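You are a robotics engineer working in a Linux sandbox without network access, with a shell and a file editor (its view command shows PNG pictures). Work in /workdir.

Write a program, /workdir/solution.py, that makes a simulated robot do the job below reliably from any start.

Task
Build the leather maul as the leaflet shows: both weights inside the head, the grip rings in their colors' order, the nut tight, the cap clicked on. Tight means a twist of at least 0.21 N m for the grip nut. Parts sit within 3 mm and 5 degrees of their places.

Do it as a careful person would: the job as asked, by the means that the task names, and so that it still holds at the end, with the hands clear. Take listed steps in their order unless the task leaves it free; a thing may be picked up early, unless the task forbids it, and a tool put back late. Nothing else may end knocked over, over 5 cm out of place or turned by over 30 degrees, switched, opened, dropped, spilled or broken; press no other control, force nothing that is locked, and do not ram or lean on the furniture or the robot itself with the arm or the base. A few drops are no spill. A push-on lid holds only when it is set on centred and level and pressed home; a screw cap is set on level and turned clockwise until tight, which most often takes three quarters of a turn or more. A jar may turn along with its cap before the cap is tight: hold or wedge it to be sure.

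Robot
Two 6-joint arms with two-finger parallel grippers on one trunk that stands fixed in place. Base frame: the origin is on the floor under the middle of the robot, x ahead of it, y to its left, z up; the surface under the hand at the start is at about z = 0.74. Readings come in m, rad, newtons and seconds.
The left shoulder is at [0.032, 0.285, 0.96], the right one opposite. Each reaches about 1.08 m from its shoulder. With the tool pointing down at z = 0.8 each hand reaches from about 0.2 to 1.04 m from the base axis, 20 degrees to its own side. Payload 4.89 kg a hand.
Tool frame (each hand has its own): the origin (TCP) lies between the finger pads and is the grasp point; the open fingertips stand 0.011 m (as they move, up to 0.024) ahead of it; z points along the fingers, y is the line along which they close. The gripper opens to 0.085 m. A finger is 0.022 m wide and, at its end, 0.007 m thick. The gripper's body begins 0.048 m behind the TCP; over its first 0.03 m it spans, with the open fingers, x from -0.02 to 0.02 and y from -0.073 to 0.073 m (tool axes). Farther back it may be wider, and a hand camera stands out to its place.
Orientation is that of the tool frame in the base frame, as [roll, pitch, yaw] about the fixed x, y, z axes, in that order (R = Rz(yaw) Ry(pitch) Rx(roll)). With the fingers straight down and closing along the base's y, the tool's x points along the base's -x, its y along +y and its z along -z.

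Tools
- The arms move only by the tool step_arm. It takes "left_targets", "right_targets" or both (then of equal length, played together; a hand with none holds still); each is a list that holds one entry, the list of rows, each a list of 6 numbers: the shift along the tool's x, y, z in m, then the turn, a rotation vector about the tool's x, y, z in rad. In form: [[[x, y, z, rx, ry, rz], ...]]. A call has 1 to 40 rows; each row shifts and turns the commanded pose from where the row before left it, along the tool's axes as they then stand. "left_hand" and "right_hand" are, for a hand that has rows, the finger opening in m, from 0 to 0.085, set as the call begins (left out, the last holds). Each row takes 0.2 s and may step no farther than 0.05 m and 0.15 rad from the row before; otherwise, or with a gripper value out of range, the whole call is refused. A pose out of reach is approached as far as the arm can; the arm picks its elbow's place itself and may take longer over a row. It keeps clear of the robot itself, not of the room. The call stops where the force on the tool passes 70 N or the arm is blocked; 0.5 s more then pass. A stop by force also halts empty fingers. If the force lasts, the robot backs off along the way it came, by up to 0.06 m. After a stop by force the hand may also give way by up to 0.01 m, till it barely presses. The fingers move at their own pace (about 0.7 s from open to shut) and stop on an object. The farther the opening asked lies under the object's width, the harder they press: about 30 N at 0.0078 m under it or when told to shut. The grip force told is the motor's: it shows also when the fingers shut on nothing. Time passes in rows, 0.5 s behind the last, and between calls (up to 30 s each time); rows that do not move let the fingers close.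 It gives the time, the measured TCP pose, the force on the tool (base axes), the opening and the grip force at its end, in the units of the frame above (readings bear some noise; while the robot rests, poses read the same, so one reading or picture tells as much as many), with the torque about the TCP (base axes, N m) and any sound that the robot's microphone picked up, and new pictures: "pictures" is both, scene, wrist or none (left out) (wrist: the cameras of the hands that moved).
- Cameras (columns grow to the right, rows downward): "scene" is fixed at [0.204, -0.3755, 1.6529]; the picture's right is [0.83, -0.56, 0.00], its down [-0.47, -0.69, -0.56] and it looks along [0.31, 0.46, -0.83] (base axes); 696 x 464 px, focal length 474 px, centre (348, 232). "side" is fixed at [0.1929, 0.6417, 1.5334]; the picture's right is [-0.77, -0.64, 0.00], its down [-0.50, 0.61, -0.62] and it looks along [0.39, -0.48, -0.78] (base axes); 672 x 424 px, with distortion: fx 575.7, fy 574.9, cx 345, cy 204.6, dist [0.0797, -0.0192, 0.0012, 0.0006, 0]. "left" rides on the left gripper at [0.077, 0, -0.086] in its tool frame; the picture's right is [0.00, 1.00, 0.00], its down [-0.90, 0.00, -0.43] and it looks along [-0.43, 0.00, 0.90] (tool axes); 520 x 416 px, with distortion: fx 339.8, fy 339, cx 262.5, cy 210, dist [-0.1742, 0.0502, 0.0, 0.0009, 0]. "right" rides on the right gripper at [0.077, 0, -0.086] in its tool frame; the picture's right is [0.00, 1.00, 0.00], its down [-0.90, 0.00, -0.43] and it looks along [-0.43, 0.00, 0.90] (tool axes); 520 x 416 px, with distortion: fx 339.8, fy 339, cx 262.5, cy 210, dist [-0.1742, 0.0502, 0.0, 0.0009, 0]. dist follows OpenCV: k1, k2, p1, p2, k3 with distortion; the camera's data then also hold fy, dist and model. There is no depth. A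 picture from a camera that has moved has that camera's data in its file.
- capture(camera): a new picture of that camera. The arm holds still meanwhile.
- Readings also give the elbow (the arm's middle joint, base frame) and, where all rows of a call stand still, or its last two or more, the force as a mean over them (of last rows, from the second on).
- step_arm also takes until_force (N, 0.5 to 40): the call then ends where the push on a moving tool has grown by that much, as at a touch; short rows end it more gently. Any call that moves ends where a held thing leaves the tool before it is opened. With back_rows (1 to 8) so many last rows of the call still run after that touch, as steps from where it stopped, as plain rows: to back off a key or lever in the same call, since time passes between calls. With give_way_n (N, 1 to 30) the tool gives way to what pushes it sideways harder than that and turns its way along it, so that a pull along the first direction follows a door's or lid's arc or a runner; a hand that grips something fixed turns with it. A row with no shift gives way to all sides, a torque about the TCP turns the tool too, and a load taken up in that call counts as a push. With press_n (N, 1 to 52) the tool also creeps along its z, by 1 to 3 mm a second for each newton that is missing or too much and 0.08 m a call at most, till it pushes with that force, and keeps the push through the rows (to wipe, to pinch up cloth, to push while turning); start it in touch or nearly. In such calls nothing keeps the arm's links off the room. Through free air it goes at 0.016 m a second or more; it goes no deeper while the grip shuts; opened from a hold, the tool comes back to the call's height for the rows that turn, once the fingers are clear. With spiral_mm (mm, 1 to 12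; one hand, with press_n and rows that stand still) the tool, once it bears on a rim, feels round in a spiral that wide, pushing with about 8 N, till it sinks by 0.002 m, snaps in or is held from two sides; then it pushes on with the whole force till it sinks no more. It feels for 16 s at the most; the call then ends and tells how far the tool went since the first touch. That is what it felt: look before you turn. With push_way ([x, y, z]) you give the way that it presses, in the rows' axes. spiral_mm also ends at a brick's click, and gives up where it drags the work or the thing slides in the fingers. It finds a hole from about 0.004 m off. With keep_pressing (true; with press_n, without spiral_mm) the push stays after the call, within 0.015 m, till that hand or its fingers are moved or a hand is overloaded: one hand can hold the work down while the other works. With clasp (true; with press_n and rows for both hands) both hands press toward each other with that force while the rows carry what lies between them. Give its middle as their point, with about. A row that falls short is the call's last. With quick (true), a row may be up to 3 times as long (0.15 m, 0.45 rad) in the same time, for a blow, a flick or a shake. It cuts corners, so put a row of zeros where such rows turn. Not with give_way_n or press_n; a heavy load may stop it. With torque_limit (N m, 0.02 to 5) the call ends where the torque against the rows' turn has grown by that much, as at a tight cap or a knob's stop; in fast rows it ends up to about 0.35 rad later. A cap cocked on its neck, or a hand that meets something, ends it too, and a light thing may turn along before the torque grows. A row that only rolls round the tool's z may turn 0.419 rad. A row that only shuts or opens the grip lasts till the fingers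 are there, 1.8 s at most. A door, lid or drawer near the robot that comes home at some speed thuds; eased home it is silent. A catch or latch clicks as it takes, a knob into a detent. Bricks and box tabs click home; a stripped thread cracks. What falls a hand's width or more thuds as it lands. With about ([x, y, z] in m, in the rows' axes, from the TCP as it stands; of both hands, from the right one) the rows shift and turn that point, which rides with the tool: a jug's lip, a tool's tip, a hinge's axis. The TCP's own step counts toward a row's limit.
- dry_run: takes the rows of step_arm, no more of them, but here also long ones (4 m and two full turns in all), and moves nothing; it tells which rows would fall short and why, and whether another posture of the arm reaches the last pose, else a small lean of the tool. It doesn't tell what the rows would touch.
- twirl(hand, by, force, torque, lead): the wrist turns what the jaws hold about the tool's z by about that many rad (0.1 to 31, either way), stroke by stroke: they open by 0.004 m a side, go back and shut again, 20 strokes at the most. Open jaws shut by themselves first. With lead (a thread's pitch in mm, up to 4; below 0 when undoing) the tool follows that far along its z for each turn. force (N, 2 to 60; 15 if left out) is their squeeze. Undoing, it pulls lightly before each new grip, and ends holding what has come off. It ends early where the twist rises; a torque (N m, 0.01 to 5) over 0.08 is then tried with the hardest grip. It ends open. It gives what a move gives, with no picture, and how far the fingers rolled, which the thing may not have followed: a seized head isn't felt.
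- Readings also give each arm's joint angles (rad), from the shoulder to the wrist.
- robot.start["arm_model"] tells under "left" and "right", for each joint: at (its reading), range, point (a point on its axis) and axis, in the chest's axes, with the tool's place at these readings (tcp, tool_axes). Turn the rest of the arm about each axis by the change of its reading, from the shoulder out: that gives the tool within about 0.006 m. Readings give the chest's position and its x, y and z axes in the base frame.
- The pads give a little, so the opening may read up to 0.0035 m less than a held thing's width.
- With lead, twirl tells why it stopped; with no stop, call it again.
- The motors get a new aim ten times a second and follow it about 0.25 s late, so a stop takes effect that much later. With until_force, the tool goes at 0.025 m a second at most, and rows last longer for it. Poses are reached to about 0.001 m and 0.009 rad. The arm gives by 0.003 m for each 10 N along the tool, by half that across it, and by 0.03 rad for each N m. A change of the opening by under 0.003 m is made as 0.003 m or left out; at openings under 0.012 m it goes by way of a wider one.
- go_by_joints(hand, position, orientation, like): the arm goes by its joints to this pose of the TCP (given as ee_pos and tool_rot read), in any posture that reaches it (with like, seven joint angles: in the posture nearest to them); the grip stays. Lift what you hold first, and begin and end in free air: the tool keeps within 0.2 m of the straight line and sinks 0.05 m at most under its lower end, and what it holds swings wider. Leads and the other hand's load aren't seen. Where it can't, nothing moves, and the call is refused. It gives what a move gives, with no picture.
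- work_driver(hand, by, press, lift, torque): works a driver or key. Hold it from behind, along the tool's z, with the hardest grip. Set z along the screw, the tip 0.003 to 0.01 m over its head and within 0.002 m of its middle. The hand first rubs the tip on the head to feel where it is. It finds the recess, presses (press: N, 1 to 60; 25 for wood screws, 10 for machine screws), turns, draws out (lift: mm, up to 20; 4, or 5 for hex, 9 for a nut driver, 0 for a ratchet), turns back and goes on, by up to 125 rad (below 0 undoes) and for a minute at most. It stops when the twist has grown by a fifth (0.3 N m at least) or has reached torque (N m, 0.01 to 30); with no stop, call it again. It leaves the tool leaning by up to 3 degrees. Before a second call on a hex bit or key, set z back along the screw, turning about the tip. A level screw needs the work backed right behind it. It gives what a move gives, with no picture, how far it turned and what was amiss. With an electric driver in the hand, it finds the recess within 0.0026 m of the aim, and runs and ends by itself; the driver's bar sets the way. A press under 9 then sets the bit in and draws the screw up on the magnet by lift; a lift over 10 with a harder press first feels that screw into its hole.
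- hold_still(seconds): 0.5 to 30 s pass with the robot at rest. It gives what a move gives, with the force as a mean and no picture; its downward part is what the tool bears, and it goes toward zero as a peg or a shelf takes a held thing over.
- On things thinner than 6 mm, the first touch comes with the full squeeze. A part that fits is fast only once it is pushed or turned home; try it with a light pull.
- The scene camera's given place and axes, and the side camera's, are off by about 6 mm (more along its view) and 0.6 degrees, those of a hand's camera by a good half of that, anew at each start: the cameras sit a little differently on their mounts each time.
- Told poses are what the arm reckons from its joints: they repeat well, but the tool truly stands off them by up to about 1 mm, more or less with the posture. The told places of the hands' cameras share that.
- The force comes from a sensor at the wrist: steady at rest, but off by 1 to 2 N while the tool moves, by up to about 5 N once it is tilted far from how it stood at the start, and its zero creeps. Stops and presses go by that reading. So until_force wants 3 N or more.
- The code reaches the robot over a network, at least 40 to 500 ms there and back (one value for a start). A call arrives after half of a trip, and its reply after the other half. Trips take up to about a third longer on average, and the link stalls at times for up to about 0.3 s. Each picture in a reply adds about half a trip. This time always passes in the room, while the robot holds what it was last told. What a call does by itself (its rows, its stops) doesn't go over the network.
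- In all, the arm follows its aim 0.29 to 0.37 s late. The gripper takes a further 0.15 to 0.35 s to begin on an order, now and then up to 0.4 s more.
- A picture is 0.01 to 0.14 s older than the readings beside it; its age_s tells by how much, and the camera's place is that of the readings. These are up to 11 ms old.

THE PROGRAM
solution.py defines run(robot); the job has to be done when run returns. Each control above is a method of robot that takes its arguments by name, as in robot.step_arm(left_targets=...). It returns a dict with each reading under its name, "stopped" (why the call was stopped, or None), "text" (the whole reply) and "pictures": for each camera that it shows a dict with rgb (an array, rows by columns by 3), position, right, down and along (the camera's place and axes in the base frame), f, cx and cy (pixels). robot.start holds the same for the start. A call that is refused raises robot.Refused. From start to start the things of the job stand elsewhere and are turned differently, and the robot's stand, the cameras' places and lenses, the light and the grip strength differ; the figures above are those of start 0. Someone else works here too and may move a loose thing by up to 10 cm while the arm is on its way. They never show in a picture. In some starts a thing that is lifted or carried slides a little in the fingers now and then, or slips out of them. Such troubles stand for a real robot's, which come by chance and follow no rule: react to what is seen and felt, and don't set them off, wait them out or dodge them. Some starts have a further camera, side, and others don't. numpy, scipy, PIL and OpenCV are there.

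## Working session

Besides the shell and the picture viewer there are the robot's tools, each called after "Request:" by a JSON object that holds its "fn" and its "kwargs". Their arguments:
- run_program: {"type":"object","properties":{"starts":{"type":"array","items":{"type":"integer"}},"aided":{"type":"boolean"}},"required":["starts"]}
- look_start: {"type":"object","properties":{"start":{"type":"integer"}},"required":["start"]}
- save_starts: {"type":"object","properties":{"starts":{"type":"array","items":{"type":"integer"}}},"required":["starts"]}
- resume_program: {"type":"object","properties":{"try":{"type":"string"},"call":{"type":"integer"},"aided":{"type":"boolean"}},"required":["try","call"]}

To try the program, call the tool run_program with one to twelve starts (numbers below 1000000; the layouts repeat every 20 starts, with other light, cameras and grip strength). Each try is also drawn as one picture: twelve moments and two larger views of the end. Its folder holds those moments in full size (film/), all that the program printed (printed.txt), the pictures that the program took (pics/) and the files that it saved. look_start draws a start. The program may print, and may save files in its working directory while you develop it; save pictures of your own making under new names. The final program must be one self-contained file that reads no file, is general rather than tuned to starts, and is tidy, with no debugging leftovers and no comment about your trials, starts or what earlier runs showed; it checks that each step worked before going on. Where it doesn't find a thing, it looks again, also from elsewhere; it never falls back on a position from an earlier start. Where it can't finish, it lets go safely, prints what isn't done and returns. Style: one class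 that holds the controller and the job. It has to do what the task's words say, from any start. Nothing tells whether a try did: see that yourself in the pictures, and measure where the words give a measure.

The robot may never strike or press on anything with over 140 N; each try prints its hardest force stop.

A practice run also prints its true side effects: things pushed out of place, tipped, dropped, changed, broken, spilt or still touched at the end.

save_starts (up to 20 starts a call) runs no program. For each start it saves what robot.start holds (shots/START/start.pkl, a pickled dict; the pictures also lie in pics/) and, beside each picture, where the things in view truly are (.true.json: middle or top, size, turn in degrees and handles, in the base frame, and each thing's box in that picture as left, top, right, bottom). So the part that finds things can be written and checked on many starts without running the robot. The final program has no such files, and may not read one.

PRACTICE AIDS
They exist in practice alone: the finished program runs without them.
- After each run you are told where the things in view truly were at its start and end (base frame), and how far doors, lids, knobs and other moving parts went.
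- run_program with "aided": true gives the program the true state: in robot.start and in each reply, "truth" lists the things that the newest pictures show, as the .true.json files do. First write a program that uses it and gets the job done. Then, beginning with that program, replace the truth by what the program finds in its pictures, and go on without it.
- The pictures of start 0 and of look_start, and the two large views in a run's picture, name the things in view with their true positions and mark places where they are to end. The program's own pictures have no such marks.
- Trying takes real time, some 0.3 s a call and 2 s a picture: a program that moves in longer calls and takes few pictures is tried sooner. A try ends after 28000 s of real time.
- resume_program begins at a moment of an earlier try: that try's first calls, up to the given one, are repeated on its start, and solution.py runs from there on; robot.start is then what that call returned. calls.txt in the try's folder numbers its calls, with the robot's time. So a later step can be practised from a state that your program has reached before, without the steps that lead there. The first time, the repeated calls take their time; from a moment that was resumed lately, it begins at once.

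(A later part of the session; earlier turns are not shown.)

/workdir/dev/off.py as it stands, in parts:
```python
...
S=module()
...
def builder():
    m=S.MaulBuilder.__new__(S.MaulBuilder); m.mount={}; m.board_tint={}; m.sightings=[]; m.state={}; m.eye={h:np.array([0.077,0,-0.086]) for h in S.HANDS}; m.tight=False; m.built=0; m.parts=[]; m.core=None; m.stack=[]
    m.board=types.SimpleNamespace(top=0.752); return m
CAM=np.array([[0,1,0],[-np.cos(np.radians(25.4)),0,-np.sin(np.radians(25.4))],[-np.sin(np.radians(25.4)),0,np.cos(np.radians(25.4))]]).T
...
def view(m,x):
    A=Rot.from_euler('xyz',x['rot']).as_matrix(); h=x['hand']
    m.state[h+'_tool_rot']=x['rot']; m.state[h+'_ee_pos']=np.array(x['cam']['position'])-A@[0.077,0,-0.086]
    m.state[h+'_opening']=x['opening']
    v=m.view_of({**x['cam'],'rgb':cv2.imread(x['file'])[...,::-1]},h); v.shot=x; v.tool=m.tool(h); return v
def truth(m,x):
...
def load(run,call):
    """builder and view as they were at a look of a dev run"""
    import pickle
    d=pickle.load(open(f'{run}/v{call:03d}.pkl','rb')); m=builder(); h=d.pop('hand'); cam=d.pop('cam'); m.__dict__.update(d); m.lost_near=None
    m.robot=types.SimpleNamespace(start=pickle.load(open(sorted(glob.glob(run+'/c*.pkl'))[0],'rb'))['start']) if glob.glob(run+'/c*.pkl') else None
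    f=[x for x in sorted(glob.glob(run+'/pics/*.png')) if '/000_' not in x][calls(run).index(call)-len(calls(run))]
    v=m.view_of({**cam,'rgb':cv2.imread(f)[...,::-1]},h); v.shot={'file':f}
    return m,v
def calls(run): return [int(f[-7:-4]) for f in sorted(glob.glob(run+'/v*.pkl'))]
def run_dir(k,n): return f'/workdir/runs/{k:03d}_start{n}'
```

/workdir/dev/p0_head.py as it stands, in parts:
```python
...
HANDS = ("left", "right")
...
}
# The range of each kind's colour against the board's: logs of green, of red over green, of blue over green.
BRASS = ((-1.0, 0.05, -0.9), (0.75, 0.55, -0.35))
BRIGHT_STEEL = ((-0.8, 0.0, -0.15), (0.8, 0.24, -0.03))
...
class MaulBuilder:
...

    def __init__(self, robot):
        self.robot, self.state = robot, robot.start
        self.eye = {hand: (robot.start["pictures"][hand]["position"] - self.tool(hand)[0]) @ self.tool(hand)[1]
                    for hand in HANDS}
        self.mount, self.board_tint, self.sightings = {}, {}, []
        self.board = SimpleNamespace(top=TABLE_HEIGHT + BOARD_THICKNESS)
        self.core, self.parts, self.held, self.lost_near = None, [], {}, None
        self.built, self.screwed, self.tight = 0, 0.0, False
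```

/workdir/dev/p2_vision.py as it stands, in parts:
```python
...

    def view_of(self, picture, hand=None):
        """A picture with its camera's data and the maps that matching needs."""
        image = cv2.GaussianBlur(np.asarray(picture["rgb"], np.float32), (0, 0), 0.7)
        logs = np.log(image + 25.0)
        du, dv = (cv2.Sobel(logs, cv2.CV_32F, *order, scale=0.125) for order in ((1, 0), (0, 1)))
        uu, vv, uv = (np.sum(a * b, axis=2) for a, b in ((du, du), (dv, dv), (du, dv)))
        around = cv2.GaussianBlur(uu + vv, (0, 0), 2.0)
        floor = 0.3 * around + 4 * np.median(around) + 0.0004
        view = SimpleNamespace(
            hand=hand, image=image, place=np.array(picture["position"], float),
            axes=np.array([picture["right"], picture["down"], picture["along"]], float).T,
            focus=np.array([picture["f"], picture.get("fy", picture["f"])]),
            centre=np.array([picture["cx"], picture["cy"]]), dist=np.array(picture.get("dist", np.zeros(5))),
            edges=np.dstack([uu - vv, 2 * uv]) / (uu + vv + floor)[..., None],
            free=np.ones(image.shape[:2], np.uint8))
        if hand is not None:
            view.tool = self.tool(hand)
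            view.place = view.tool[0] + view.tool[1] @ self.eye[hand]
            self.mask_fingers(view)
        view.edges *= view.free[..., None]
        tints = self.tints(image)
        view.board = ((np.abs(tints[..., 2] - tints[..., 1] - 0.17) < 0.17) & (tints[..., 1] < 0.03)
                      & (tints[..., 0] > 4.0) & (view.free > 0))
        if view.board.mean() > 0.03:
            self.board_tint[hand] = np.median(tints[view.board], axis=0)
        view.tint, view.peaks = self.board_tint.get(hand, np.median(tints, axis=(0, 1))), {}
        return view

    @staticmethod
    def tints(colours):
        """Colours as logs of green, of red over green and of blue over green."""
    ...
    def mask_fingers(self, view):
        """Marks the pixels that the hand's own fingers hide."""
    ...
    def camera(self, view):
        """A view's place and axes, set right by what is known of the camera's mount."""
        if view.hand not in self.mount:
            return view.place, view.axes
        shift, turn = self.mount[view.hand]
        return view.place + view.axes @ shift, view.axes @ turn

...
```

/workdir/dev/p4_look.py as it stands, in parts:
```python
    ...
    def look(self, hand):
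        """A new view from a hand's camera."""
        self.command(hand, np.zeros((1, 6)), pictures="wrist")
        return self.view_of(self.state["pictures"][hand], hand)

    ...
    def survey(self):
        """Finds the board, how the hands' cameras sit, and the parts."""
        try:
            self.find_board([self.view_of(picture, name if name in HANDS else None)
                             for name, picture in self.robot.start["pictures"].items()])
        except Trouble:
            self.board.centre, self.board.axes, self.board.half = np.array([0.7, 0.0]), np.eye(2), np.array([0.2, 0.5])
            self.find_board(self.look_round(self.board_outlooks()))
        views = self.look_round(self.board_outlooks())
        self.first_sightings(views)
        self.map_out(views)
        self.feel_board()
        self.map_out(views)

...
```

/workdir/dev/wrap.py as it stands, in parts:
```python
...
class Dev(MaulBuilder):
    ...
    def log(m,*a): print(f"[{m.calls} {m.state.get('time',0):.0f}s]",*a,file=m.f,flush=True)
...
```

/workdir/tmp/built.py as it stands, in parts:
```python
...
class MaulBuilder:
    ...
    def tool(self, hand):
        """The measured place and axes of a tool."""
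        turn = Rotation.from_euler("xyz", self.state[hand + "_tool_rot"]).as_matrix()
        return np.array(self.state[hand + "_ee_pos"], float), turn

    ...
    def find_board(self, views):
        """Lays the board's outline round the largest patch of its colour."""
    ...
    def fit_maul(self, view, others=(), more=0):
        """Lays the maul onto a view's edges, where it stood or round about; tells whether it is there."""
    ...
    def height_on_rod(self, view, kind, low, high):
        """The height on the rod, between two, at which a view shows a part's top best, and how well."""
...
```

```bash
cd /workdir; echo == 35; awk -F'[][ ]' '$2>=82 && $2<=96' runs/013_start35/log.txt | cut -c1-220; echo == 34;  awk -F'[][ ]' '$2>=168 && $2<=187' runs/013_start34/log.txt | cut -c1-220; echo == 27;  awk -F'[][ ]' '$2>=14 && $2<=38' runs/013_start27/log.txt | cut -c1-260
```

```text
== 35
[82 233s] review black ring 0.7647097450915767 err [ 0.2 -1.  -0.5] tilt 0.0/0
[83 235s]     r 1 {'until_force': 8} [ 0.5962 -0.2598  0.7763 -0.5266  0.007 ] F [0.5, -0.6, 0.4] op 0.048 0.0 
[84 237s]     r 2  [ 0.5964 -0.2598  0.7765 -0.5266  0.007 ] F [0.2, -0.5, 0.7] op 0.0331 34.9 
[85 241s]     r 17  [ 0.6115  0.1719  1.0273 -0.2616  0.007 ] F [0.3, -0.9, 0.1] op 0.0331 35.3 
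[86 243s] held 0.78 slid [ 0.3 -0.7 -0.2] err [-0.3 -0.9  0.1] tilt 0.2/0
[86 243s] maul True 0.64 moved [ 0.3 -0.   0. ] err [-0.2 -0.8 -0.2] tilt 0.0/0
[87 244s]     r 2  [ 0.6003  0.1736  1.0106 -0.2616  0.007 ] F [0.4, -0.5, 0.4] op 0.0331 35.3 
[88 248s]     r 16 {'until_force': 4.0} [ 0.6009  0.1742  0.9343 -0.2546  0.003 ] F [0.1, -0.2, 0.6] op 0.0331 34.4 
[88 248s] lower met None aim 0.158
[90 252s]     r 2  [ 0.6009  0.1742  0.9345 -0.2546  0.003 ] F [0.1, -0.2, 0.7] op 0.048 0.1 heard: thud
[90 252s] !! heard: thud
[91 253s]     r 3  [ 0.6013  0.1745  1.0284 -0.2546  0.007 ] F [0.5, -0.1, 0.0] op 0.048 0.0 
[92 255s]     r 1  [ 0.6114  0.1698  1.0285 -0.2636  0.007 ] F [0.2, -0.4, 0.3] op 0.048 0.1 
[93 256s] maul True 0.65 moved [ 0.1 -0.1  0. ] err [-0.1 -0.9 -0.2] tilt 0.0/0
[93 256s] seat 0.81 -2.0 err [-0.1 -0.9 -0.5] tilt 0.0/0
[93 256s] ===== pick brown ring right [-15.   0.] [ 0.579  -0.2087  0.7518] [0. 0. 1.]
[94 260s]     r 15  [ 0.5804 -0.2084  0.8368 -0.2616  0.    ] F [0.6, 0.0, 0.9] op 0.048 0.2 
[95 262s] review brown ring 0.8287169865630966 err [-0.2 -0.8 -0.5] tilt 0.0/0
[96 265s]     r 12 {'until_force': 8} [ 0.5794 -0.208   0.7772 -0.2616 -0.002 ] F [0.4, -0.5, 0.7] op 0.048 0.1 
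== 34
[168 400s]     r 13 {'until_force': 8} [ 0.7642 -0.24    0.7765  0.0016 -0.002 ] F [-0.1, 0.0, 0.3] op 0.048 0.0 
[169 401s] review cream ring 0.8026245052160021 err [-0.4 -0.7 -1. ] tilt 0.0/0
[170 402s]     r 1 {'until_force': 8} [ 0.7635 -0.2392  0.7766  0.0016  0.005 ] F [0.0, -0.3, -0.1] op 0.048 0.1 
[171 404s]     r 2  [ 0.7634 -0.2392  0.7765  0.0016  0.005 ] F [0.2, -0.2, -0.2] op 0.034 24.4 
[172 407s]     r 14  [0.5695 0.0192 1.0282 0.0016 0.002 ] F [-1.0, -0.3, -0.2] op 0.034 24.1 
[173 408s] held 0.71 slid [ 0.4 -0.6 -0.2] err [-1.3 -0.7 -0. ] tilt 0.2/0
[173 408s] maul True 0.64 moved [ 0.9 -0.2  0. ] err [ 0.2 -0.8 -0.6] tilt 0.0/0
[174 410s]     r 2  [0.558  0.0205 1.0102 0.0016 0.004 ] F [-0.5, -0.2, -0.4] op 0.034 23.6 
[175 412s]     r 17 {'until_force': 4.0} [ 0.5589  0.0195  0.9702 -0.0076 -0.004 ] F [-1.2, 0.5, -0.6] op 0.034 23.5 stopped in row 11 (right hand): the force on the tool changed by as much as was asked; the commanded po
[175 412s] lower met 41.3 aim 0.1526
[175 412s] !! jam cream ring at 0.194
[176 414s]     r 4  [0.5707 0.0195 1.0287 0.0016 0.002 ] F [-0.3, -0.3, 0.1] op 0.034 23.9 
[177 415s] held 0.71 slid [-0.2 -0.  -0.1] err [-1.1 -1.2 -0.4] tilt 0.1/0
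[177 415s] maul True 0.63 moved [ 0.2 -0.3  0. ] err [ 0.5 -1.1 -0.6] tilt 0.0/0
[178 416s]     r 2  [0.5586 0.0205 1.0104 0.0016 0.002 ] F [-0.5, -0.1, -0.6] op 0.034 23.6 
[179 419s]     r 17 {'until_force': 4.0} [ 0.5586  0.0188  0.9704  0.0016 -0.005 ] F [-1.0, 0.5, 0.2] op 0.034 23.7 stopped in row 11 (right hand): the force on the tool changed by as much as was asked; the commanded pos
[179 419s] lower met 41.6 aim 0.1526
[179 419s] !! jam cream ring at 0.194
[180 421s]     r 2  [ 0.5586  0.0188  0.9706  0.0016 -0.005 ] F [-0.3, 0.4, -0.4] op 0.048 0.1 
[181 422s]     r 2  [ 0.5582  0.0188  1.0286  0.0016 -0.01  ] F [0.1, 0.0, 0.0] op 0.048 0.1 
[182 423s]     r 1  [0.5711 0.0201 1.0275 0.0016 0.003 ] F [-1.0, -0.4, -0.6] op 0.048 0.0 
[183 424s] maul True 0.61 moved [-0.3  0.4  0. ] err [ 0.2 -0.7 -0.6] tilt 0.0/0
[183 424s] seat 0.81 0.8 err [ 0.2 -0.7 -1.3] tilt 0.0/0
[183 424s] ===== pick brown ring right [0. 0.] [ 0.7576 -0.1726  0.7514] [0. 0. 1.]
[184 428s]     r 12  [ 0.7575 -0.1727  0.8361 -0.0076  0.004 ] F [-0.2, -0.2, 0.0] op 0.048 0.2 
[185 428s] review brown ring 0.8224572997058623 err [-0.2 -0.4 -1. ] tilt 0.0/0
[186 432s]     r 12 {'until_force': 8} [ 0.7575 -0.1731  0.7766  0.0016  0.    ] F [-0.1, 0.4, -0.7] op 0.048 0.1 
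[187 433s] review brown ring 0.7758932653736943 err [-0.5 -0.6 -1. ] tilt 0.0/0
== 27
[14 32s] stock 6 views 18 s missing [] ['core [ 0.556 -0.143  0.769] [-1.    0.02 -0.09] 0.48']
[15 59s]     r 16  [ 0.719  -0.1695  0.8118 -0.0056 -0.005 ] F [0.2, 0.3, 0.3] op 0.02 0.0 
[16 63s]     r 24 {'until_force': 4} [ 0.7177 -0.1698  0.776  -0.0036 -0.005 ] F [0.3, 0.6, 1.5] op 0.02 0.5 stopped in row 15 (right hand): the force on the tool changed by as much as was asked; the commanded pose now lies on the row's line, as far along as t
[17 64s]     r 1  [ 0.7177 -0.1689  0.8119  0.0056  0.002 ] F [-0.1, 0.8, 0.1] op 0.02 0.1 
[17 64s] board top 0.7519 [ 0.744 -0.009] [0.1616 0.4152]
[17 64s] stock 6 views 4 s missing [] ['core [ 0.556 -0.143  0.769] [-1.    0.01 -0.09] 0.48']
[17 64s] ===== pick core right [179.  35.] [ 0.5555 -0.1429  0.7685] [-0.9957  0.0148 -0.0915]
[18 80s]     r 35  [ 0.4807 -0.1411  0.8368  3.1233  0.609 ] F [-0.1, -0.2, 0.2] op 0.0453 0.0 
[19 81s] review core 0.32819135368659824 err [ 7.1 -3.2  2.3] tilt 95.3/97
[20 85s]     r 13 {'until_force': 8} [ 0.4831 -0.1459  0.7766  3.1508  0.607 ] F [-0.3, -0.2, 0.5] op 0.0453 0.0 
[21 86s] review core 0.2191720747865224 err [ 7.1 -3.2  2.3] tilt 95.3/97
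[21 86s] !! TROUBLE the core is no longer where it was
[22 88s]     r 6  [ 0.4819 -0.1474  1.0291  3.1508  0.607 ] F [-0.1, -0.6, 0.2] op 0.0453 0.0 
[22 88s] !! search ['core']
[23 96s]     r 33  [ 0.5575 -0.1455  1.0517 -0.8723  0.265 ] F [-0.9, 0.8, 1.0] op 0.0851 0.0 
[25 101s]     r 15  [ 0.5577 -0.1456  1.052   0.8692  0.26  ] F [-0.4, -0.1, 0.0] op 0.0851 0.0 
[26 102s] stock 2 views 7 s missing [] ['core [ 0.549 -0.144  0.768] [-0.99  0.01 -0.12] 0.54']
[26 102s] ===== pick core right [179.  35.] [ 0.5495 -0.1436  0.7684] [-0.9928  0.0102 -0.1192]
[27 117s]     r 23  [ 0.476  -0.1444  0.8339  3.1328  0.614 ] F [0.1, -0.2, 1.0] op 0.0453 0.1 
[28 118s] review core 0.42564975129260646 err [-0.3 -0.5 -2.3] tilt 97.4/97
[29 122s]     r 13 {'until_force': 8} [ 0.4748 -0.1431  0.7727  3.1495  0.608 ] F [-1.0, -0.5, 0.9] op 0.0453 0.1 
[30 123s] review core 0.4978895663865081 err [-0.4  0.5 -2.7] tilt 97.4/97
[31 124s]     r 1 {'until_force': 8} [ 0.4754 -0.1424  0.7726  3.1405  0.607 ] F [0.0, -1.4, 0.9] op 0.0453 0.1 
[32 126s]     r 2  [ 0.4753 -0.1425  0.7727  3.1427  0.613 ] F [0.2, 0.7, 1.9] op 0.0099 30.1 
[32 126s] !! set down core
[33 134s]     r 30  [ 0.7208 -0.1859  0.8396  1.8285 -1.084 ] F [-1.5, 0.0, -1.3] op 0.0099 31.3 
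[34 135s]     r 4 {'until_force': 4.0} [ 0.7207 -0.1855  0.8255  1.8268 -1.089 ] F [-1.4, 0.2, -0.7] op 0.0099 31.3 stopped in row 4 (right hand): the force on the tool changed by as much as was asked; the commanded pose now lies on the row's line, as far alon
[35 137s]     r 2  [ 0.7207 -0.1855  0.8258  1.8268 -1.089 ] F [-1.3, -0.4, 2.1] op 0.0244 0.1 
[36 139s]     r 5  [ 0.7202 -0.185   1.0289  1.8268 -1.087 ] F [-1.5, 0.5, 0.8] op 0.0244 0.0 
[37 143s]     r 17  [ 0.5003 -0.4702  1.0684  0.0016 -0.007 ] F [0.0, 0.5, -0.1] op 0.0244 0.0 
[37 143s] ===== pick weight left [15. 53.] [0.641  0.2151 0.7519] [0. 0. 1.]
[38 147s]     l 13  [0.6529 0.2177 0.836  0.2599 0.925 ] F [1.7, -3.3, 0.3] op 0.0444 0.0 
```

```bash
cd /workdir; f(){ echo == $1; awk -F'[][ ]' -v a=$2 -v b=$3 '$2>=a && $2<=b' runs/013_start$1/log.txt | cut -c1-200; }; f 22 57 66 | grep -v "review"; f 24 114 122| grep -v review; f 34 189 197| grep -v review; python3 - <<'E'
import pickle,glob
for f in sorted(glob.glob('/workdir/runs/013_start32/v*.pkl')):
    t=[x for x in pickle.load(open(f,'rb'))['state'].get('truth',[]) if 'weight' in x['name']]
    if t: print(f[-7:-4],[x['centre'] for x in t],end='; ')
E
echo; grep -h 'seat ' runs/013_start*/log.txt | awk '{print $4,$5}' | sort -n | awk 'NR<=6{print} {n++} END{print n}'; for n in 22 28 30 31 32 33; do grep 'seat ' runs/013_start$n/log.txt | awk '{printf "%s/%s ",$4,$5}'; echo; done
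```

```text
== 22
[57 152s]     l 2  [0.5661 0.371  0.8057 0.5199 0.923 ] F [-1.1, -2.0, 3.0] op 0.0541 40.2 
[58 155s]     l 14  [0.5782 0.353  1.0577 0.5519 0.93  ] F [-1.0, -1.4, 2.8] op 0.0435 0.0 heard: thud | stopped in row 7 (left hand): the held thing left the tool; the commanded pose is now the measu
[58 155s] !! heard: thud | stopped in row 7 (left hand): the held thing left the tool; the commanded pose is now the measured one
[58 155s] !! TROUBLE the head slipped out of the fingers
[58 155s] !! search ['head']
[59 158s]     l 13  [ 0.5774  0.3531  1.0521 -0.875   0.262 ] F [-0.9, -0.4, 1.4] op 0.0848 0.0 
[61 164s]     l 15  [0.5782 0.3531 1.0523 0.8727 0.264 ] F [-0.4, -0.8, 1.2] op 0.0848 0.0 
[62 165s] stock 2 views 0 s missing [] ['head [0.557 0.366 0.752] [0. 0. 1.] 0.80']
[62 165s] ===== pick head left [30. 53.] [0.5572 0.3662 0.7522] [0. 0. 1.]
[63 168s]     l 10  [0.5646 0.3707 0.8656 0.5289 0.933 ] F [-0.6, -1.8, 3.0] op 0.0701 0.0 
[65 173s]     l 12 {'until_force': 8} [0.5662 0.3709 0.8058 0.5285 0.92  ] F [-1.1, -1.9, 2.9] op 0.0701 0.0 
== 24
[114 280s]     r 2  [ 0.7171 -0.3332  0.7765 -0.0046 -0.004 ] F [-0.1, -0.7, 0.3] op 0.0335 34.5 
[115 283s]     r 15  [ 0.6499 -0.0299  1.0289 -0.0056 -0.004 ] F [0.0, -0.9, 0.0] op 0.0 28.2 heard: thud | stopped in row 14 (right hand): the held thing left the tool; the commanded pose is now the 
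[115 283s] !! heard: thud | stopped in row 14 (right hand): the held thing left the tool; the commanded pose is now the measured one
[115 283s] !! TROUBLE the cream ring slipped out of the fingers
[115 283s] !! search ['cream ring']
[116 286s]     r 8  [ 0.6499 -0.0301  1.0514 -0.8742  0.258 ] F [0.8, -0.4, 0.4] op 0.085 0.1 
[118 291s]     r 15  [ 0.6501 -0.0297  1.0519  0.8726  0.262 ] F [0.0, -1.0, -0.2] op 0.085 0.1 
[119 292s] stock 2 views 0 s missing [] ['cream ring [ 0.662 -0.097  0.752] [0. 0. 1.] 0.81']
[119 292s] ===== pick cream ring right [30.  0.] [ 0.555  -0.1529  0.7518] [0. 0. 1.]
[120 295s]     r 9  [ 0.5558 -0.1528  0.8366  0.5236  0.    ] F [0.3, -0.1, 0.2] op 0.0484 0.1 
[122 300s]     r 12 {'until_force': 8} [ 0.5545 -0.1527  0.7772  0.5236 -0.002 ] F [0.1, -0.6, 0.3] op 0.0484 0.0 
== 34
[189 436s]     r 2  [ 0.758  -0.1723  0.7763  0.0016  0.    ] F [0.2, 0.1, 0.0] op 0.0332 23.4 
[190 439s]     r 13  [ 0.5926 -0.0031  1.0282  0.0016 -0.002 ] F [-0.4, -0.2, -0.1] op 0.0 19.6 heard: thud | stopped in row 12 (right hand): the held thing left the tool; the commanded pose is now th
[190 439s] !! heard: thud | stopped in row 12 (right hand): the held thing left the tool; the commanded pose is now the measured one
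[190 439s] !! TROUBLE the brown ring slipped out of the fingers
[190 439s] !! search ['brown ring']
[191 442s]     r 11  [ 0.4995 -0.4699  1.0686  0.0016  0.    ] F [-0.8, 0.1, -0.4] op 0.0 19.4 
[192 446s]     l 11  [ 0.5933 -0.0027  1.0519 -0.8707  0.263 ] F [-0.6, -0.6, -0.5] op 0.0853 0.0 
[194 452s]     l 15  [ 0.5925 -0.0032  1.0513  0.8697  0.262 ] F [0.2, -0.1, -0.3] op 0.0853 0.1 
[195 453s] stock 2 views 0 s missing [] ['brown ring [ 0.63  -0.056  0.751] [0. 0. 1.] 0.81']
[196 456s]     l 11  [0.4997 0.4697 1.067  0.0036 0.004 ] F [-0.7, 0.3, 0.2] op 0.0853 0.0 
[196 456s] ===== pick brown ring right [0. 0.] [ 0.6303 -0.0559  0.7514] [0. 0. 1.]
[197 460s]     r 15  [ 0.631  -0.0562  0.8363  0.0016  0.002 ] F [-0.6, 0.2, 0.1] op 0.0476 0.0 
003 [[0.651, 0.196, 0.762], [0.706, 0.233, 0.762]]; 005 [[0.651, 0.196, 0.762], [0.706, 0.233, 0.762]]; 007 [[0.651, 0.196, 0.762], [0.706, 0.233, 0.762]]; 010 [[0.651, 0.196, 0.762], [0.706, 0.233, 0.762]]; 012 [[0.651, 0.196, 0.762], [0.706, 0.233, 0.762]]; 014 [[0.651, 0.196, 0.762], [0.706, 0.233, 0.762]]; 020 [[0.651, 0.196, 0.762], [0.706, 0.233, 0.762]]; 022 [[0.651, 0.196, 0.762], [0.753, 0.3, 0.762]]; 026 [[0.634, -0.072, 1.012], [0.753, 0.3, 0.762]]; 033 [[0.712, 0.061, 0.77], [0.753, 0.3, 0.762]]; 035 [[0.712, 0.061, 0.77], [0.753, 0.3, 0.762]]; 037 [[0.712, 0.061, 0.77], [0.753, 0.3, 0.762]]; 039 [[0.712, 0.061, 0.77], [0.753, 0.3, 0.762]]; 041 [[0.712, 0.061, 0.77], [0.753, 0.3, 0.762]]; 045 [[0.712, 0.061, 0.77], [0.789, 0.196, 1.014]]; 052 [[0.712, 0.061, 0.77], [0.711, 0.061, 0.79]]; 054 [[0.712, 0.061, 0.77], [0.711, 0.061, 0.79]]; 056 [[0.712, 0.061, 0.77], [0.711, 0.061, 0.79]]; 060 [[0.712, 0.061, 0.77], [0.711, 0.061, 0.79]]; 067 [[0.712, 0.063, 0.77], [0.711, 0.062, 0.79]]; 069 [[0.712, 0.063, 0.77], [0.711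, 0.062, 0.79]]; 071 [[0.712, 0.063, 0.77], [0.711, 0.062, 0.79]]; 075 [[0.712, 0.063, 0.77], [0.711, 0.062, 0.79]]; 081 [[0.711, 0.064, 0.77], [0.71, 0.064, 0.79]]; 083 [[0.711, 0.064, 0.77], [0.71, 0.064, 0.79]]; 085 [[0.711, 0.064, 0.77], [0.71, 0.064, 0.79]]; 089 [[0.711, 0.064, 0.77], [0.71, 0.064, 0.79]]; 092 [[0.711, 0.064, 0.77], [0.711, 0.064, 0.79]]; 096 [[0.711, 0.064, 0.77], [0.71, 0.064, 0.79]]; 099 [[0.711, 0.064, 0.77], [0.71, 0.064, 0.79]]; 101 [[0.711, 0.064, 0.77], [0.71, 0.064, 0.79]]; 105 [[0.711, 0.064, 0.77], [0.71, 0.064, 0.79]]; 108 [[0.711, 0.064, 0.77], [0.71, 0.064, 0.79]]; 112 [[0.711, 0.064, 0.77], [0.71, 0.064, 0.79]]; 114 [[0.711, 0.064, 0.77], [0.71, 0.064, 0.79]]; 116 [[0.711, 0.064, 0.77], [0.71, 0.064, 0.79]]; 120 [[0.711, 0.064, 0.77], [0.71, 0.064, 0.79]]; 123 [[0.711, 0.064, 0.77], [0.71, 0.064, 0.79]]; 127 [[0.711, 0.064, 0.77], [0.71, 0.064, 0.79]]; 129 [[0.711, 0.064, 0.77], [0.71, 0.064, 0.79]]; 131 [[0.711, 0.064, 0.77], [0.71, 0.064, 0.79]]; 135 [[0.711, 0.064, 0.77], [0.71, 0.064, 0.79]]; 138 [[0.711, 0.064, 0.77], [0.71, 0.064, 0.79]]; 142 [[0.711, 0.064, 0.77], [0.71, 0.064, 0.79]]; 144 [[0.711, 0.064, 0.77], [0.71, 0.064, 0.79]]; 146 [[0.711, 0.064, 0.77], [0.71, 0.064, 0.79]]; 150 [[0.711, 0.064, 0.77], [0.71, 0.064, 0.79]]; 153 [[0.711, 0.064, 0.77], [0.711, 0.064, 0.79]]; 157 [[0.711, 0.064, 0.77], [0.711, 0.064, 0.79]]; 159 [[0.711, 0.064, 0.77], [0.711, 0.064, 0.79]]; 161 [[0.711, 0.064, 0.77], [0.711, 0.064, 0.79]]; 165 [[0.711, 0.064, 0.77], [0.711, 0.064, 0.79]]; 168 [[0.711, 0.064, 0.77], [0.711, 0.064, 0.79]]; 172 [[0.711, 0.064, 0.77], [0.711, 0.064, 0.79]]; 174 [[0.711, 0.064, 0.77], [0.711, 0.064, 0.79]]; 176 [[0.711, 0.064, 0.77], [0.711, 0.064, 0.79]]; 180 [[0.711, 0.064, 0.77], [0.711, 0.064, 0.79]]; 186 [[0.711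, 0.064, 0.77], [0.711, 0.064, 0.79]]; 188 [[0.711, 0.064, 0.77], [0.711, 0.064, 0.79]]; 190 [[0.711, 0.064, 0.77], [0.711, 0.064, 0.79]]; 194 [[0.711, 0.064, 0.77], [0.711, 0.064, 0.79]]; 200 [[0.711, 0.064, 0.77], [0.711, 0.064, 0.79]]; 203 [[0.711, 0.064, 0.77], [0.711, 0.064, 0.79]]; 205 [[0.711, 0.064, 0.77], [0.711, 0.064, 0.79]]; 209 [[0.711, 0.064, 0.77], [0.711, 0.064, 0.79]]; 215 [[0.711, 0.064, 0.77], [0.711, 0.064, 0.79]]; 217 [[0.711, 0.064, 0.77], [0.711, 0.064, 0.79]]; 219 [[0.711, 0.064, 0.77], [0.711, 0.064, 0.79]]; 223 [[0.711, 0.064, 0.77], [0.711, 0.064, 0.79]]; 229 [[0.711, 0.064, 0.77], [0.711, 0.064, 0.79]]; 235 [[0.71, 0.064, 0.77], [0.71, 0.064, 0.79]]; 249 [[0.71, 0.064, 0.77], [0.71, 0.064, 0.79]]; 251 [[0.71, 0.064, 0.77], [0.71, 0.064, 0.79]]; 260 [[0.71, 0.064, 0.77], [0.71, 0.064, 0.79]]; 262 [[0.71, 0.064, 0.77], [0.71, 0.064, 0.79]]; 266 [[0.71, 0.064, 0.77], [0.71, 0.064, 0.79]]; 273 [[0.71, 0.064, 0.77], [0.71, 0.064, 0.79]]; 
0.45 0.0
0.52 0.8
0.56 0.8
0.58 -0.4
0.59 0.0
0.59 0.8
165
0.69/0.4 0.63/0.4 0.72/-0.4 0.72/-0.4 0.80/-3.6 0.69/-3.6 0.56/0.8 0.76/-1.6 0.79/0.0 0.78/0.4 0.83/-0.4 0.86/-0.4 0.70/0.0 0.73/-0.4 0.87/0.0 
0.67/0.4 0.65/0.4 0.68/-0.4 0.74/0.0 0.81/-3.2 0.73/-4.0 0.60/0.0 0.75/-1.6 0.76/-0.4 0.83/0.8 0.71/0.8 0.76/1.6 0.77/0.4 0.78/-0.4 0.87/0.0 
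0.67/0.0 0.68/0.4 0.61/-0.4 0.65/-0.4 0.83/-3.6 0.72/-2.0 0.60/-0.8 0.76/-2.8 0.78/-0.8 0.83/0.4 0.69/-0.8 0.69/0.0 0.74/-0.8 0.75/-1.2 0.86/-0.4 
0.67/-0.4 0.66/0.4 0.70/0.0 0.74/0.0 0.80/-2.4 0.73/-2.0 0.59/0.0 0.73/-0.8 0.79/0.4 0.81/0.8 0.68/0.0 0.75/-0.4 0.69/0.4 0.73/-0.8 0.87/-0.4 
0.62/1.2 0.59/0.8 0.70/-0.4 0.69/-0.4 0.86/-4.0 0.74/-2.4 0.61/-1.2 0.77/-2.4 0.78/-0.4 0.82/0.8 0.71/-0.4 0.72/0.4 0.75/0.4 0.74/0.4 0.85/0.0 
0.69/0.4 0.67/1.2 0.65/0.0 0.74/-0.8 0.81/-1.2 0.72/-1.6 0.63/0.0 0.75/-1.6 0.77/0.8 0.82/1.6 0.63/0.4 0.73/1.2 0.77/0.0 0.76/0.0 0.86/-0.4 
```

```bash
cd /workdir; cp -r dev tmp/dev_013; python3 - <<'E'
p='dev/p2_vision.py'; s=open(p).read()
old=s[s.index("        tints = self.tints(image)\n"):s.index("    @staticmethod\n    def tints")]
new='''        view.board, view.peaks = self.board_pixels(view), {}
        view.tint = self.board_tint.get(hand, np.mean(BOARD_COLOURS, axis=0))
        return view

    def board_pixels(self, view):
        """Marks the pixels of the board's colour, and notes how that colour looks to the view's camera."""
        tints = self.tints(view.image)
        greyish = np.all((tints > BOARD_COLOURS[0]) & (tints < BOARD_COLOURS[1]), axis=2) & (view.free > 0)
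        if greyish.mean() < 0.01:
            return greyish
        tint = np.median(tints[greyish], axis=0)
        board = np.all(np.abs(tints - tint) < [0.7, 0.07, 0.09], axis=2) & (view.free > 0)
        if board.mean() > 0.1:
            self.board_tint[view.hand] = tint
        return board

'''
s=s.replace(old,new); open(p,'w').write(s)
p='dev/p0_head.py'; s=open(p).read()
s=s.replace("""# The range of each kind's colour against the board's: logs of green, of red over green, of blue over green.
""","""# Colours are logs of green, of red over green and of blue over green: first the range of the board's
# under any cast, then the range of each kind's against the board's.
BOARD_COLOURS = ((4.1, -0.17, -0.07), (5.6, 0.11, 0.21))
""")
s=s.replace('''    """


    def __init__''','''    """

    def __init__''')
open(p,'w').write(s)
E
cat > tmp/b4.py <<'E'
import sys,pickle; sys.path.insert(0,'dev')
from off import *
def pics():
    for d in sorted(glob.glob('shots/*')): yield d,int(d.split('/')[-1])
    for d in sorted(glob.glob('runs/013_*')): yield d,int(d.split('start')[-1])
res={}
for d,n in pics():
    m=builder(); vs=[]
    for f in sorted(glob.glob(d+'/pics/000_*.png')):
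        c=json.load(open(f[:-4]+'.json')); nm=f.split('_')[-1][:-4]
        if nm in S.HANDS:
            vs.append(view(m,dict(hand=nm,cam=c,file=f,opening=0.085,rot=list(Rot.from_matrix(np.array([c['right'],c['down'],c['along']]).T@CAM.T).as_euler('xyz')))))
        else: vs.append(m.view_of({**c,'rgb':cv2.imread(f)[...,::-1]}))
    try: m.find_board(vs); s=f"{m.board.centre[0]:.3f} {m.board.centre[1]:.3f} {m.board.half[0]:.3f} {m.board.half[1]:.3f}"
    except Exception as e: s=str(e)
    if 'runs' in d:
        vs=[load(d,c)[1] for c in calls(d)[:6]]; m=load(d,calls(d)[8])[0]; m.find_board(vs); s+=f" -> {m.board.centre[0]:.3f} {m.board.centre[1]:.3f} {m.board.half[0]:.3f} {m.board.half[1]:.3f}"
    res.setdefault(n%20,[]).append(s)
for k in sorted(res): print(k,' | '.join(res[k]))
E
OMP_NUM_THREADS=1 python3 tmp/b4.py; grep -h 'board top' runs/013*/log.txt
```

```text
0 0.649 0.091 0.165 0.423 | 0.645 0.086 0.163 0.418
1 0.633 0.042 0.157 0.410 | 0.638 0.035 0.160 0.417
2 0.700 0.038 0.162 0.416 | 0.694 0.042 0.160 0.415 | 0.693 0.039 0.159 0.412 -> 0.694 0.040 0.162 0.416
3 0.695 0.038 0.163 0.410 | 0.688 0.044 0.158 0.402 | 0.696 0.042 0.161 0.405 -> 0.695 0.041 0.163 0.417
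4 0.699 0.037 0.160 0.415 | 0.696 0.033 0.156 0.409 | 0.690 0.041 0.159 0.409 -> 0.695 0.040 0.163 0.416
5 0.694 -0.057 0.161 0.415 | the board is not to be seen | 0.695 -0.067 0.163 0.411 -> 0.695 -0.060 0.163 0.416
6 0.691 0.038 0.159 0.402 | 0.693 0.041 0.161 0.417
7 0.747 -0.028 0.167 0.402 | 1.039 0.013 0.153 0.219 | 0.743 -0.011 0.162 0.411 -> 0.744 -0.009 0.162 0.415
8 0.645 0.096 0.162 0.414 | 0.643 0.088 0.163 0.418 | 0.643 0.091 0.163 0.419 -> 0.644 0.090 0.162 0.416
9 0.697 0.037 0.155 0.413 | 0.691 0.059 0.161 0.404
10 0.646 0.025 0.162 0.407 | 0.644 0.040 0.158 0.416 | 0.640 0.036 0.159 0.405 -> 0.644 0.041 0.162 0.417
11 0.644 -0.052 0.159 0.406 | 0.645 -0.061 0.164 0.420 | 0.654 -0.064 0.162 0.412 -> 0.645 -0.059 0.163 0.417
12 0.783 0.040 0.161 0.416 | 1.083 0.049 0.116 0.185 | 0.779 -0.212 0.157 0.176 -> 0.783 0.032 0.163 0.418
13 1.012 0.095 0.101 0.183 | the board is not to be seen | 1.056 0.104 0.131 0.202 -> 0.744 0.041 0.162 0.417
14 0.692 -0.010 0.162 0.414 | 1.013 0.043 0.137 0.197 | 0.694 -0.008 0.163 0.416 -> 0.694 -0.010 0.162 0.416
15 0.693 0.087 0.160 0.407 | 0.697 0.096 0.159 0.412 | 0.696 0.079 0.162 0.405 -> 0.695 0.089 0.163 0.417
16 0.695 -0.110 0.163 0.416 | 1.012 -0.054 0.143 0.197
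17 0.653 -0.053 0.157 0.417 | 0.536 0.424 0.145 0.415
18 0.633 -0.043 0.161 0.418 | 0.637 -0.054 0.159 0.407
19 0.742 -0.013 0.158 0.407 | 0.747 -0.012 0.163 0.418
[18 51s] board top 0.75219 [0.694 0.04 ] [0.1616 0.4162]
[17 52s] board top 0.7518900000000001 [0.695 0.04 ] [0.1626 0.4162]
[18 56s] board top 0.7517750000000001 [0.694 0.04 ] [0.1616 0.4162]
[18 75s] board top 0.75182 [ 0.695 -0.281] [0.1626 0.197 ]
[17 64s] board top 0.7519 [ 0.744 -0.009] [0.1616 0.4152]
[17 52s] board top 0.75218 [0.644 0.092] [0.1616 0.4162]
[18 65s] board top 0.75212 [0.644 0.039] [0.1616 0.4172]
[18 50s] board top 0.7517050000000001 [ 0.6445 -0.06  ] [0.1611 0.4161]
[18 51s] board top 0.7523949999999999 [0.7839 0.0319] [0.1627 0.4182]
[18 50s] board top 0.7517250000000001 [0.744 0.04 ] [0.1616 0.4162]
[18 55s] board top 0.7513799999999999 [ 0.694 -0.01 ] [0.1616 0.4162]
[18 59s] board top 0.751815 [0.695 0.089] [0.1626 0.4172]
```

```bash
cd /workdir; cat > tmp/b5.py <<'E'
import sys,pickle; sys.path.insert(0,'dev')
from off import *
rows=[]
for n in map(int,sys.argv[1:]):
    m=builder(); ims=[]
    for f in sorted(glob.glob(f'shots/{n}/pics/000_*.png')):
        c=json.load(open(f[:-4]+'.json')); v=m.view_of({**c,'rgb':cv2.imread(f)[...,::-1]}); im=cv2.imread(f); im[v.board]=im[v.board]//2+(0,120,0)
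        ims.append(cv2.resize(im,(330,230))); print(n,f[-9:],v.tint)
    rows.append(np.hstack(ims+[0*ims[0]]*(4-len(ims))))
cv2.imwrite('tmp/o.png',np.vstack(rows))
E
python3 tmp/b5.py 105 107 113 117
```

```text
105 _left.png [ 5.28 -0.02  0.08]
105 right.png [ 4.73 -0.01  0.07]
105 scene.png [ 4.64 -0.    0.08]
105 _side.png [ 4.73 -0.02  0.03]
107 _left.png [ 5.17 -0.01  0.03]
107 right.png [5.   0.04 0.01]
107 scene.png [ 5.   -0.05  0.05]
107 _side.png [5.05 0.06 0.01]
113 _left.png [ 4.89 -0.01  0.1 ]
113 right.png [ 4.86 -0.03  0.09]
113 scene.png [4.78 0.04 0.06]
113 _side.png [4.99 0.07 0.01]
117 _left.png [ 4.78 -0.04  0.05]
117 right.png [ 4.93 -0.03  0.06]
117 scene.png [4.9  0.03 0.03]
117 _side.png [4.83 0.03 0.  ]
```

View /workdir/tmp/o.png

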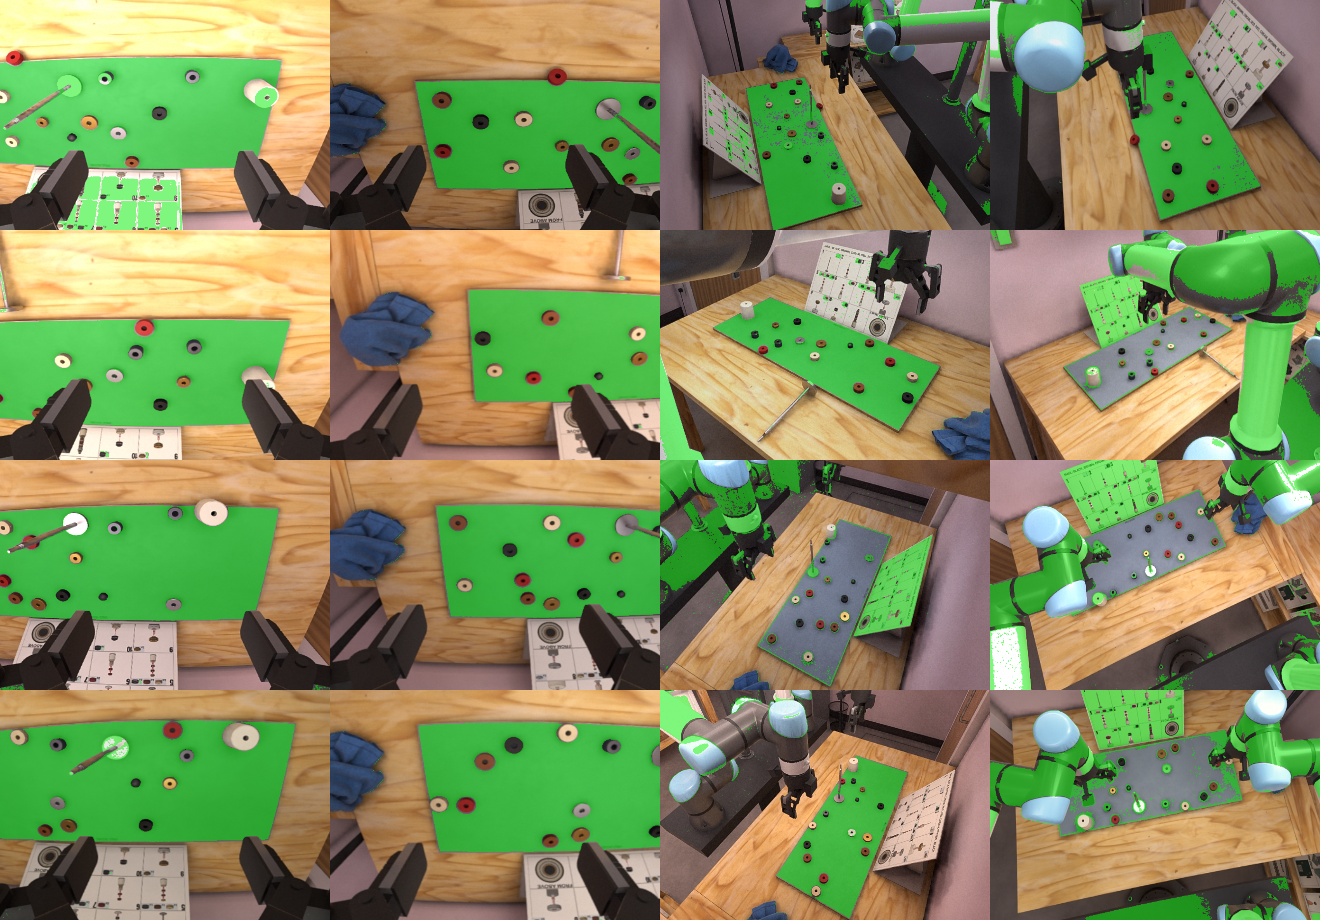

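```bash
cd /workdir; python3 - <<'E'
p='dev/p2_vision.py'; s=open(p).read()
old=s[s.index("    def view_of("):s.index("    @staticmethod\n    def tints")]
new='''    def view_of(self, hand):
        """The newest picture of a hand's camera, with the camera's data and the maps that matching needs."""
        picture, (place, axes) = self.state["pictures"][hand], self.tool(hand)
        image = cv2.GaussianBlur(np.asarray(picture["rgb"], np.float32), (0, 0), 0.7)
        logs = np.log(image + 25.0)
        du, dv = (cv2.Sobel(logs, cv2.CV_32F, *order, scale=0.125) for order in ((1, 0), (0, 1)))
        uu, vv, uv = (np.sum(a * b, axis=2) for a, b in ((du, du), (dv, dv), (du, dv)))
        around = cv2.GaussianBlur(uu + vv, (0, 0), 2.0)
        floor = 0.3 * around + 4 * np.median(around) + 0.0004
        view = SimpleNamespace(
            hand=hand, image=image, tool=(place, axes), place=place + axes @ self.eye[hand],
            axes=np.array([picture["right"], picture["down"], picture["along"]], float).T,
            focus=np.array([picture["f"], picture.get("fy", picture["f"])]),
            centre=np.array([picture["cx"], picture["cy"]]), dist=np.array(picture.get("dist", np.zeros(5))),
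            edges=np.dstack([uu - vv, 2 * uv]) / (uu + vv + floor)[..., None],
            free=np.ones(image.shape[:2], np.uint8), peaks={})
        self.mask_fingers(view)
        view.edges *= view.free[..., None]
        self.mark_board(view)
        return view

    def mark_board(self, view):
        """Marks the pixels of the board's colour, and notes how that colour looks to the view's camera."""
        tints, usable = self.tints(view.image), (view.free > 0) & (view.image.max(axis=2) < 250)
        view.tint = self.board_tint.get(view.hand, BOARD_TINT)
        for spread in (BOARD_SPREAD if view.hand in self.board_tint else 2 * BOARD_SPREAD, BOARD_SPREAD):
            view.board = usable & np.all(np.abs(tints - view.tint) < spread, axis=2)
            if view.board.mean() > 0.05:
                view.tint = self.board_tint[view.hand] = np.median(tints[view.board], axis=0)

'''
s=s.replace(old,new); open(p,'w').write(s)
p='dev/p0_head.py'; s=open(p).read()
s=s.replace("""# Colours are logs of green, of red over green and of blue over green: first the range of the board's
# under any cast, then the range of each kind's against the board's.
BOARD_COLOURS = ((4.1, -0.17, -0.07), (5.6, 0.11, 0.21))
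""","""# Colours are logs of green, of red over green and of blue over green: the board's, how far it varies
# within one camera, and the range of each kind's against the board's.
BOARD_TINT = np.array([4.9, -0.03, 0.07])
BOARD_SPREAD = np.array([0.5, 0.07, 0.09])
""")
open(p,'w').write(s)
p='dev/p4_look.py'; s=open(p).read()
s=s.replace("""return self.view_of(self.state["pictures"][hand], hand)""","return self.view_of(hand)")
s=s.replace("""            self.find_board([self.view_of(picture, name if name in HANDS else None)
                             for name, picture in self.robot.start["pictures"].items()])
        except Trouble:
""","""            self.find_board([self.view_of(hand) for hand in HANDS])
        except Trouble:
            self.board_tint.clear()
""")
open(p,'w').write(s)
p='dev/off.py'; s=open(p).read()
s=s.replace("v=m.view_of({**x['cam'],'rgb':cv2.imread(x['file'])[...,::-1]},h);","m.state['pictures']={h:{**x['cam'],'rgb':cv2.imread(x['file'])[...,::-1]}}; v=m.view_of(h);")
s=s.replace("v=m.view_of({**cam,'rgb':cv2.imread(f)[...,::-1]},h);","m.state['pictures']={h:{**cam,'rgb':cv2.imread(f)[...,::-1]}}; v=m.view_of(h);")
open(p,'w').write(s)
s=open('tmp/b4.py').read()
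s=s.replace("        else: vs.append(m.view_of({**c,'rgb':cv2.imread(f)[...,::-1]}))\n","")
s=s.replace("vs=[load(d,c)[1] for c in calls(d)[:6]]; m=load(d,calls(d)[8])[0]; m.find_board(vs);","vs=[load(d,c)[1] for c in calls(d)[:6]]; [m.mark_board(v) for v in vs]; m.mount=load(d,calls(d)[8])[0].mount; m.find_board(vs);")
open('tmp/b4.py','w').write(s)
E
OMP_NUM_THREADS=1 python3 tmp/b4.py
```

```text
0 0.645 0.094 0.165 0.426 | 0.645 0.089 0.163 0.417
1 0.637 0.035 0.161 0.417 | 0.637 0.036 0.162 0.418
2 0.694 0.040 0.162 0.416 | 0.691 0.040 0.163 0.416 | 0.693 0.037 0.159 0.412 -> 0.694 0.040 0.162 0.416
3 0.694 0.040 0.165 0.417 | 0.694 0.043 0.163 0.417 | 0.692 0.042 0.162 0.412 -> 0.695 0.040 0.163 0.416
4 0.692 0.038 0.159 0.416 | 0.691 0.040 0.160 0.415 | 0.691 0.040 0.160 0.412 -> 0.695 0.040 0.163 0.416
5 0.693 -0.064 0.162 0.413 | 0.692 -0.058 0.162 0.420 | 0.696 -0.059 0.164 0.414 -> 0.695 -0.060 0.162 0.416
6 0.697 0.042 0.165 0.414 | 0.692 0.039 0.162 0.421
7 0.748 -0.010 0.166 0.418 | 0.745 -0.010 0.163 0.410 | 0.744 -0.013 0.162 0.410 -> 0.744 -0.009 0.162 0.415
8 0.647 0.092 0.164 0.421 | 0.644 0.089 0.162 0.417 | 0.643 0.093 0.163 0.421 -> 0.644 0.091 0.162 0.417
9 0.689 0.041 0.162 0.419 | 0.694 0.042 0.166 0.422
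10 0.644 0.039 0.163 0.416 | 0.648 0.037 0.160 0.415 | 0.643 0.040 0.162 0.416 -> 0.644 0.041 0.162 0.417
11 0.642 -0.064 0.161 0.418 | 0.644 -0.054 0.164 0.418 | 0.648 -0.061 0.163 0.419 -> 0.644 -0.060 0.162 0.416
12 0.782 -0.009 0.162 0.381 | 0.781 -0.020 0.162 0.367 | 0.787 0.032 0.165 0.421 -> 0.784 0.032 0.163 0.418
13 0.744 0.041 0.162 0.417 | 0.742 0.039 0.161 0.415 | 0.744 0.037 0.164 0.417 -> 0.744 0.040 0.162 0.416
14 0.689 -0.010 0.161 0.414 | 0.703 -0.009 0.165 0.415 | 0.694 -0.013 0.163 0.417 -> 0.694 -0.010 0.162 0.416
15 0.696 0.086 0.164 0.413 | 0.697 0.088 0.161 0.420 | 0.694 0.088 0.164 0.414 -> 0.695 0.089 0.163 0.417
16 0.690 -0.107 0.162 0.411 | 0.696 -0.113 0.162 0.409
17 0.637 -0.053 0.161 0.419 | 0.641 -0.054 0.162 0.415
18 0.633 -0.047 0.161 0.417 | 0.639 -0.045 0.162 0.415
19 0.741 -0.014 0.159 0.408 | 0.746 -0.012 0.164 0.418
```

```bash
cd /workdir; cat > tmp/n1.py <<'E'
import sys,pickle; sys.path.insert(0,'dev')
from off import *
for n in (22,23,24,27,28,30,31,32,33,34,35):
    r=run_dir(13,n); out=[]
    for c in calls(r):
        d=pickle.load(open(f'{r}/v{c:03d}.pkl','rb'))
        if d['built']==14 and not d['tight']:
            m,v=load(r,c); t=[x for x in m.state['truth'] if 'nut' in x['name']][0]
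            ok=m.fit_maul(v,more=-1); h,s=m.height_on_rod(v,'nut',0.190,0.222)
            out.append(f"{s:.2f} {1000*h:.1f}/{1000*(t['centre'][2]-0.0075-0.752):.1f}")
    print(n,out)
E
OMP_NUM_THREADS=1 python3 tmp/n1.py
```

```text
22 ['0.69 203.6/203.5']
23 ['0.75 202.8/203.5', '0.74 200.4/200.5', '0.73 194.8/195.5', '0.71 194.4/195.5', '0.72 194.8/195.5', '0.73 194.4/195.5', '0.72 194.8/195.5']
24 ['0.74 204.0/203.5', '0.73 201.6/200.5', '0.70 195.6/195.5', '0.70 195.6/195.5', '0.66 195.2/195.5']
27 ['0.70 202.8/203.5']
28 ['0.78 202.8/203.5']
30 ['0.76 202.8/203.5']
31 ['0.70 202.8/203.5']
32 ['0.77 204.0/203.5']
33 ['0.76 203.2/203.5']
34 ['0.74 202.8/203.5']
35 ['0.76 202.8/203.5', '0.74 200.8/200.5', '0.73 194.8/195.5', '0.72 195.2/195.5']
```

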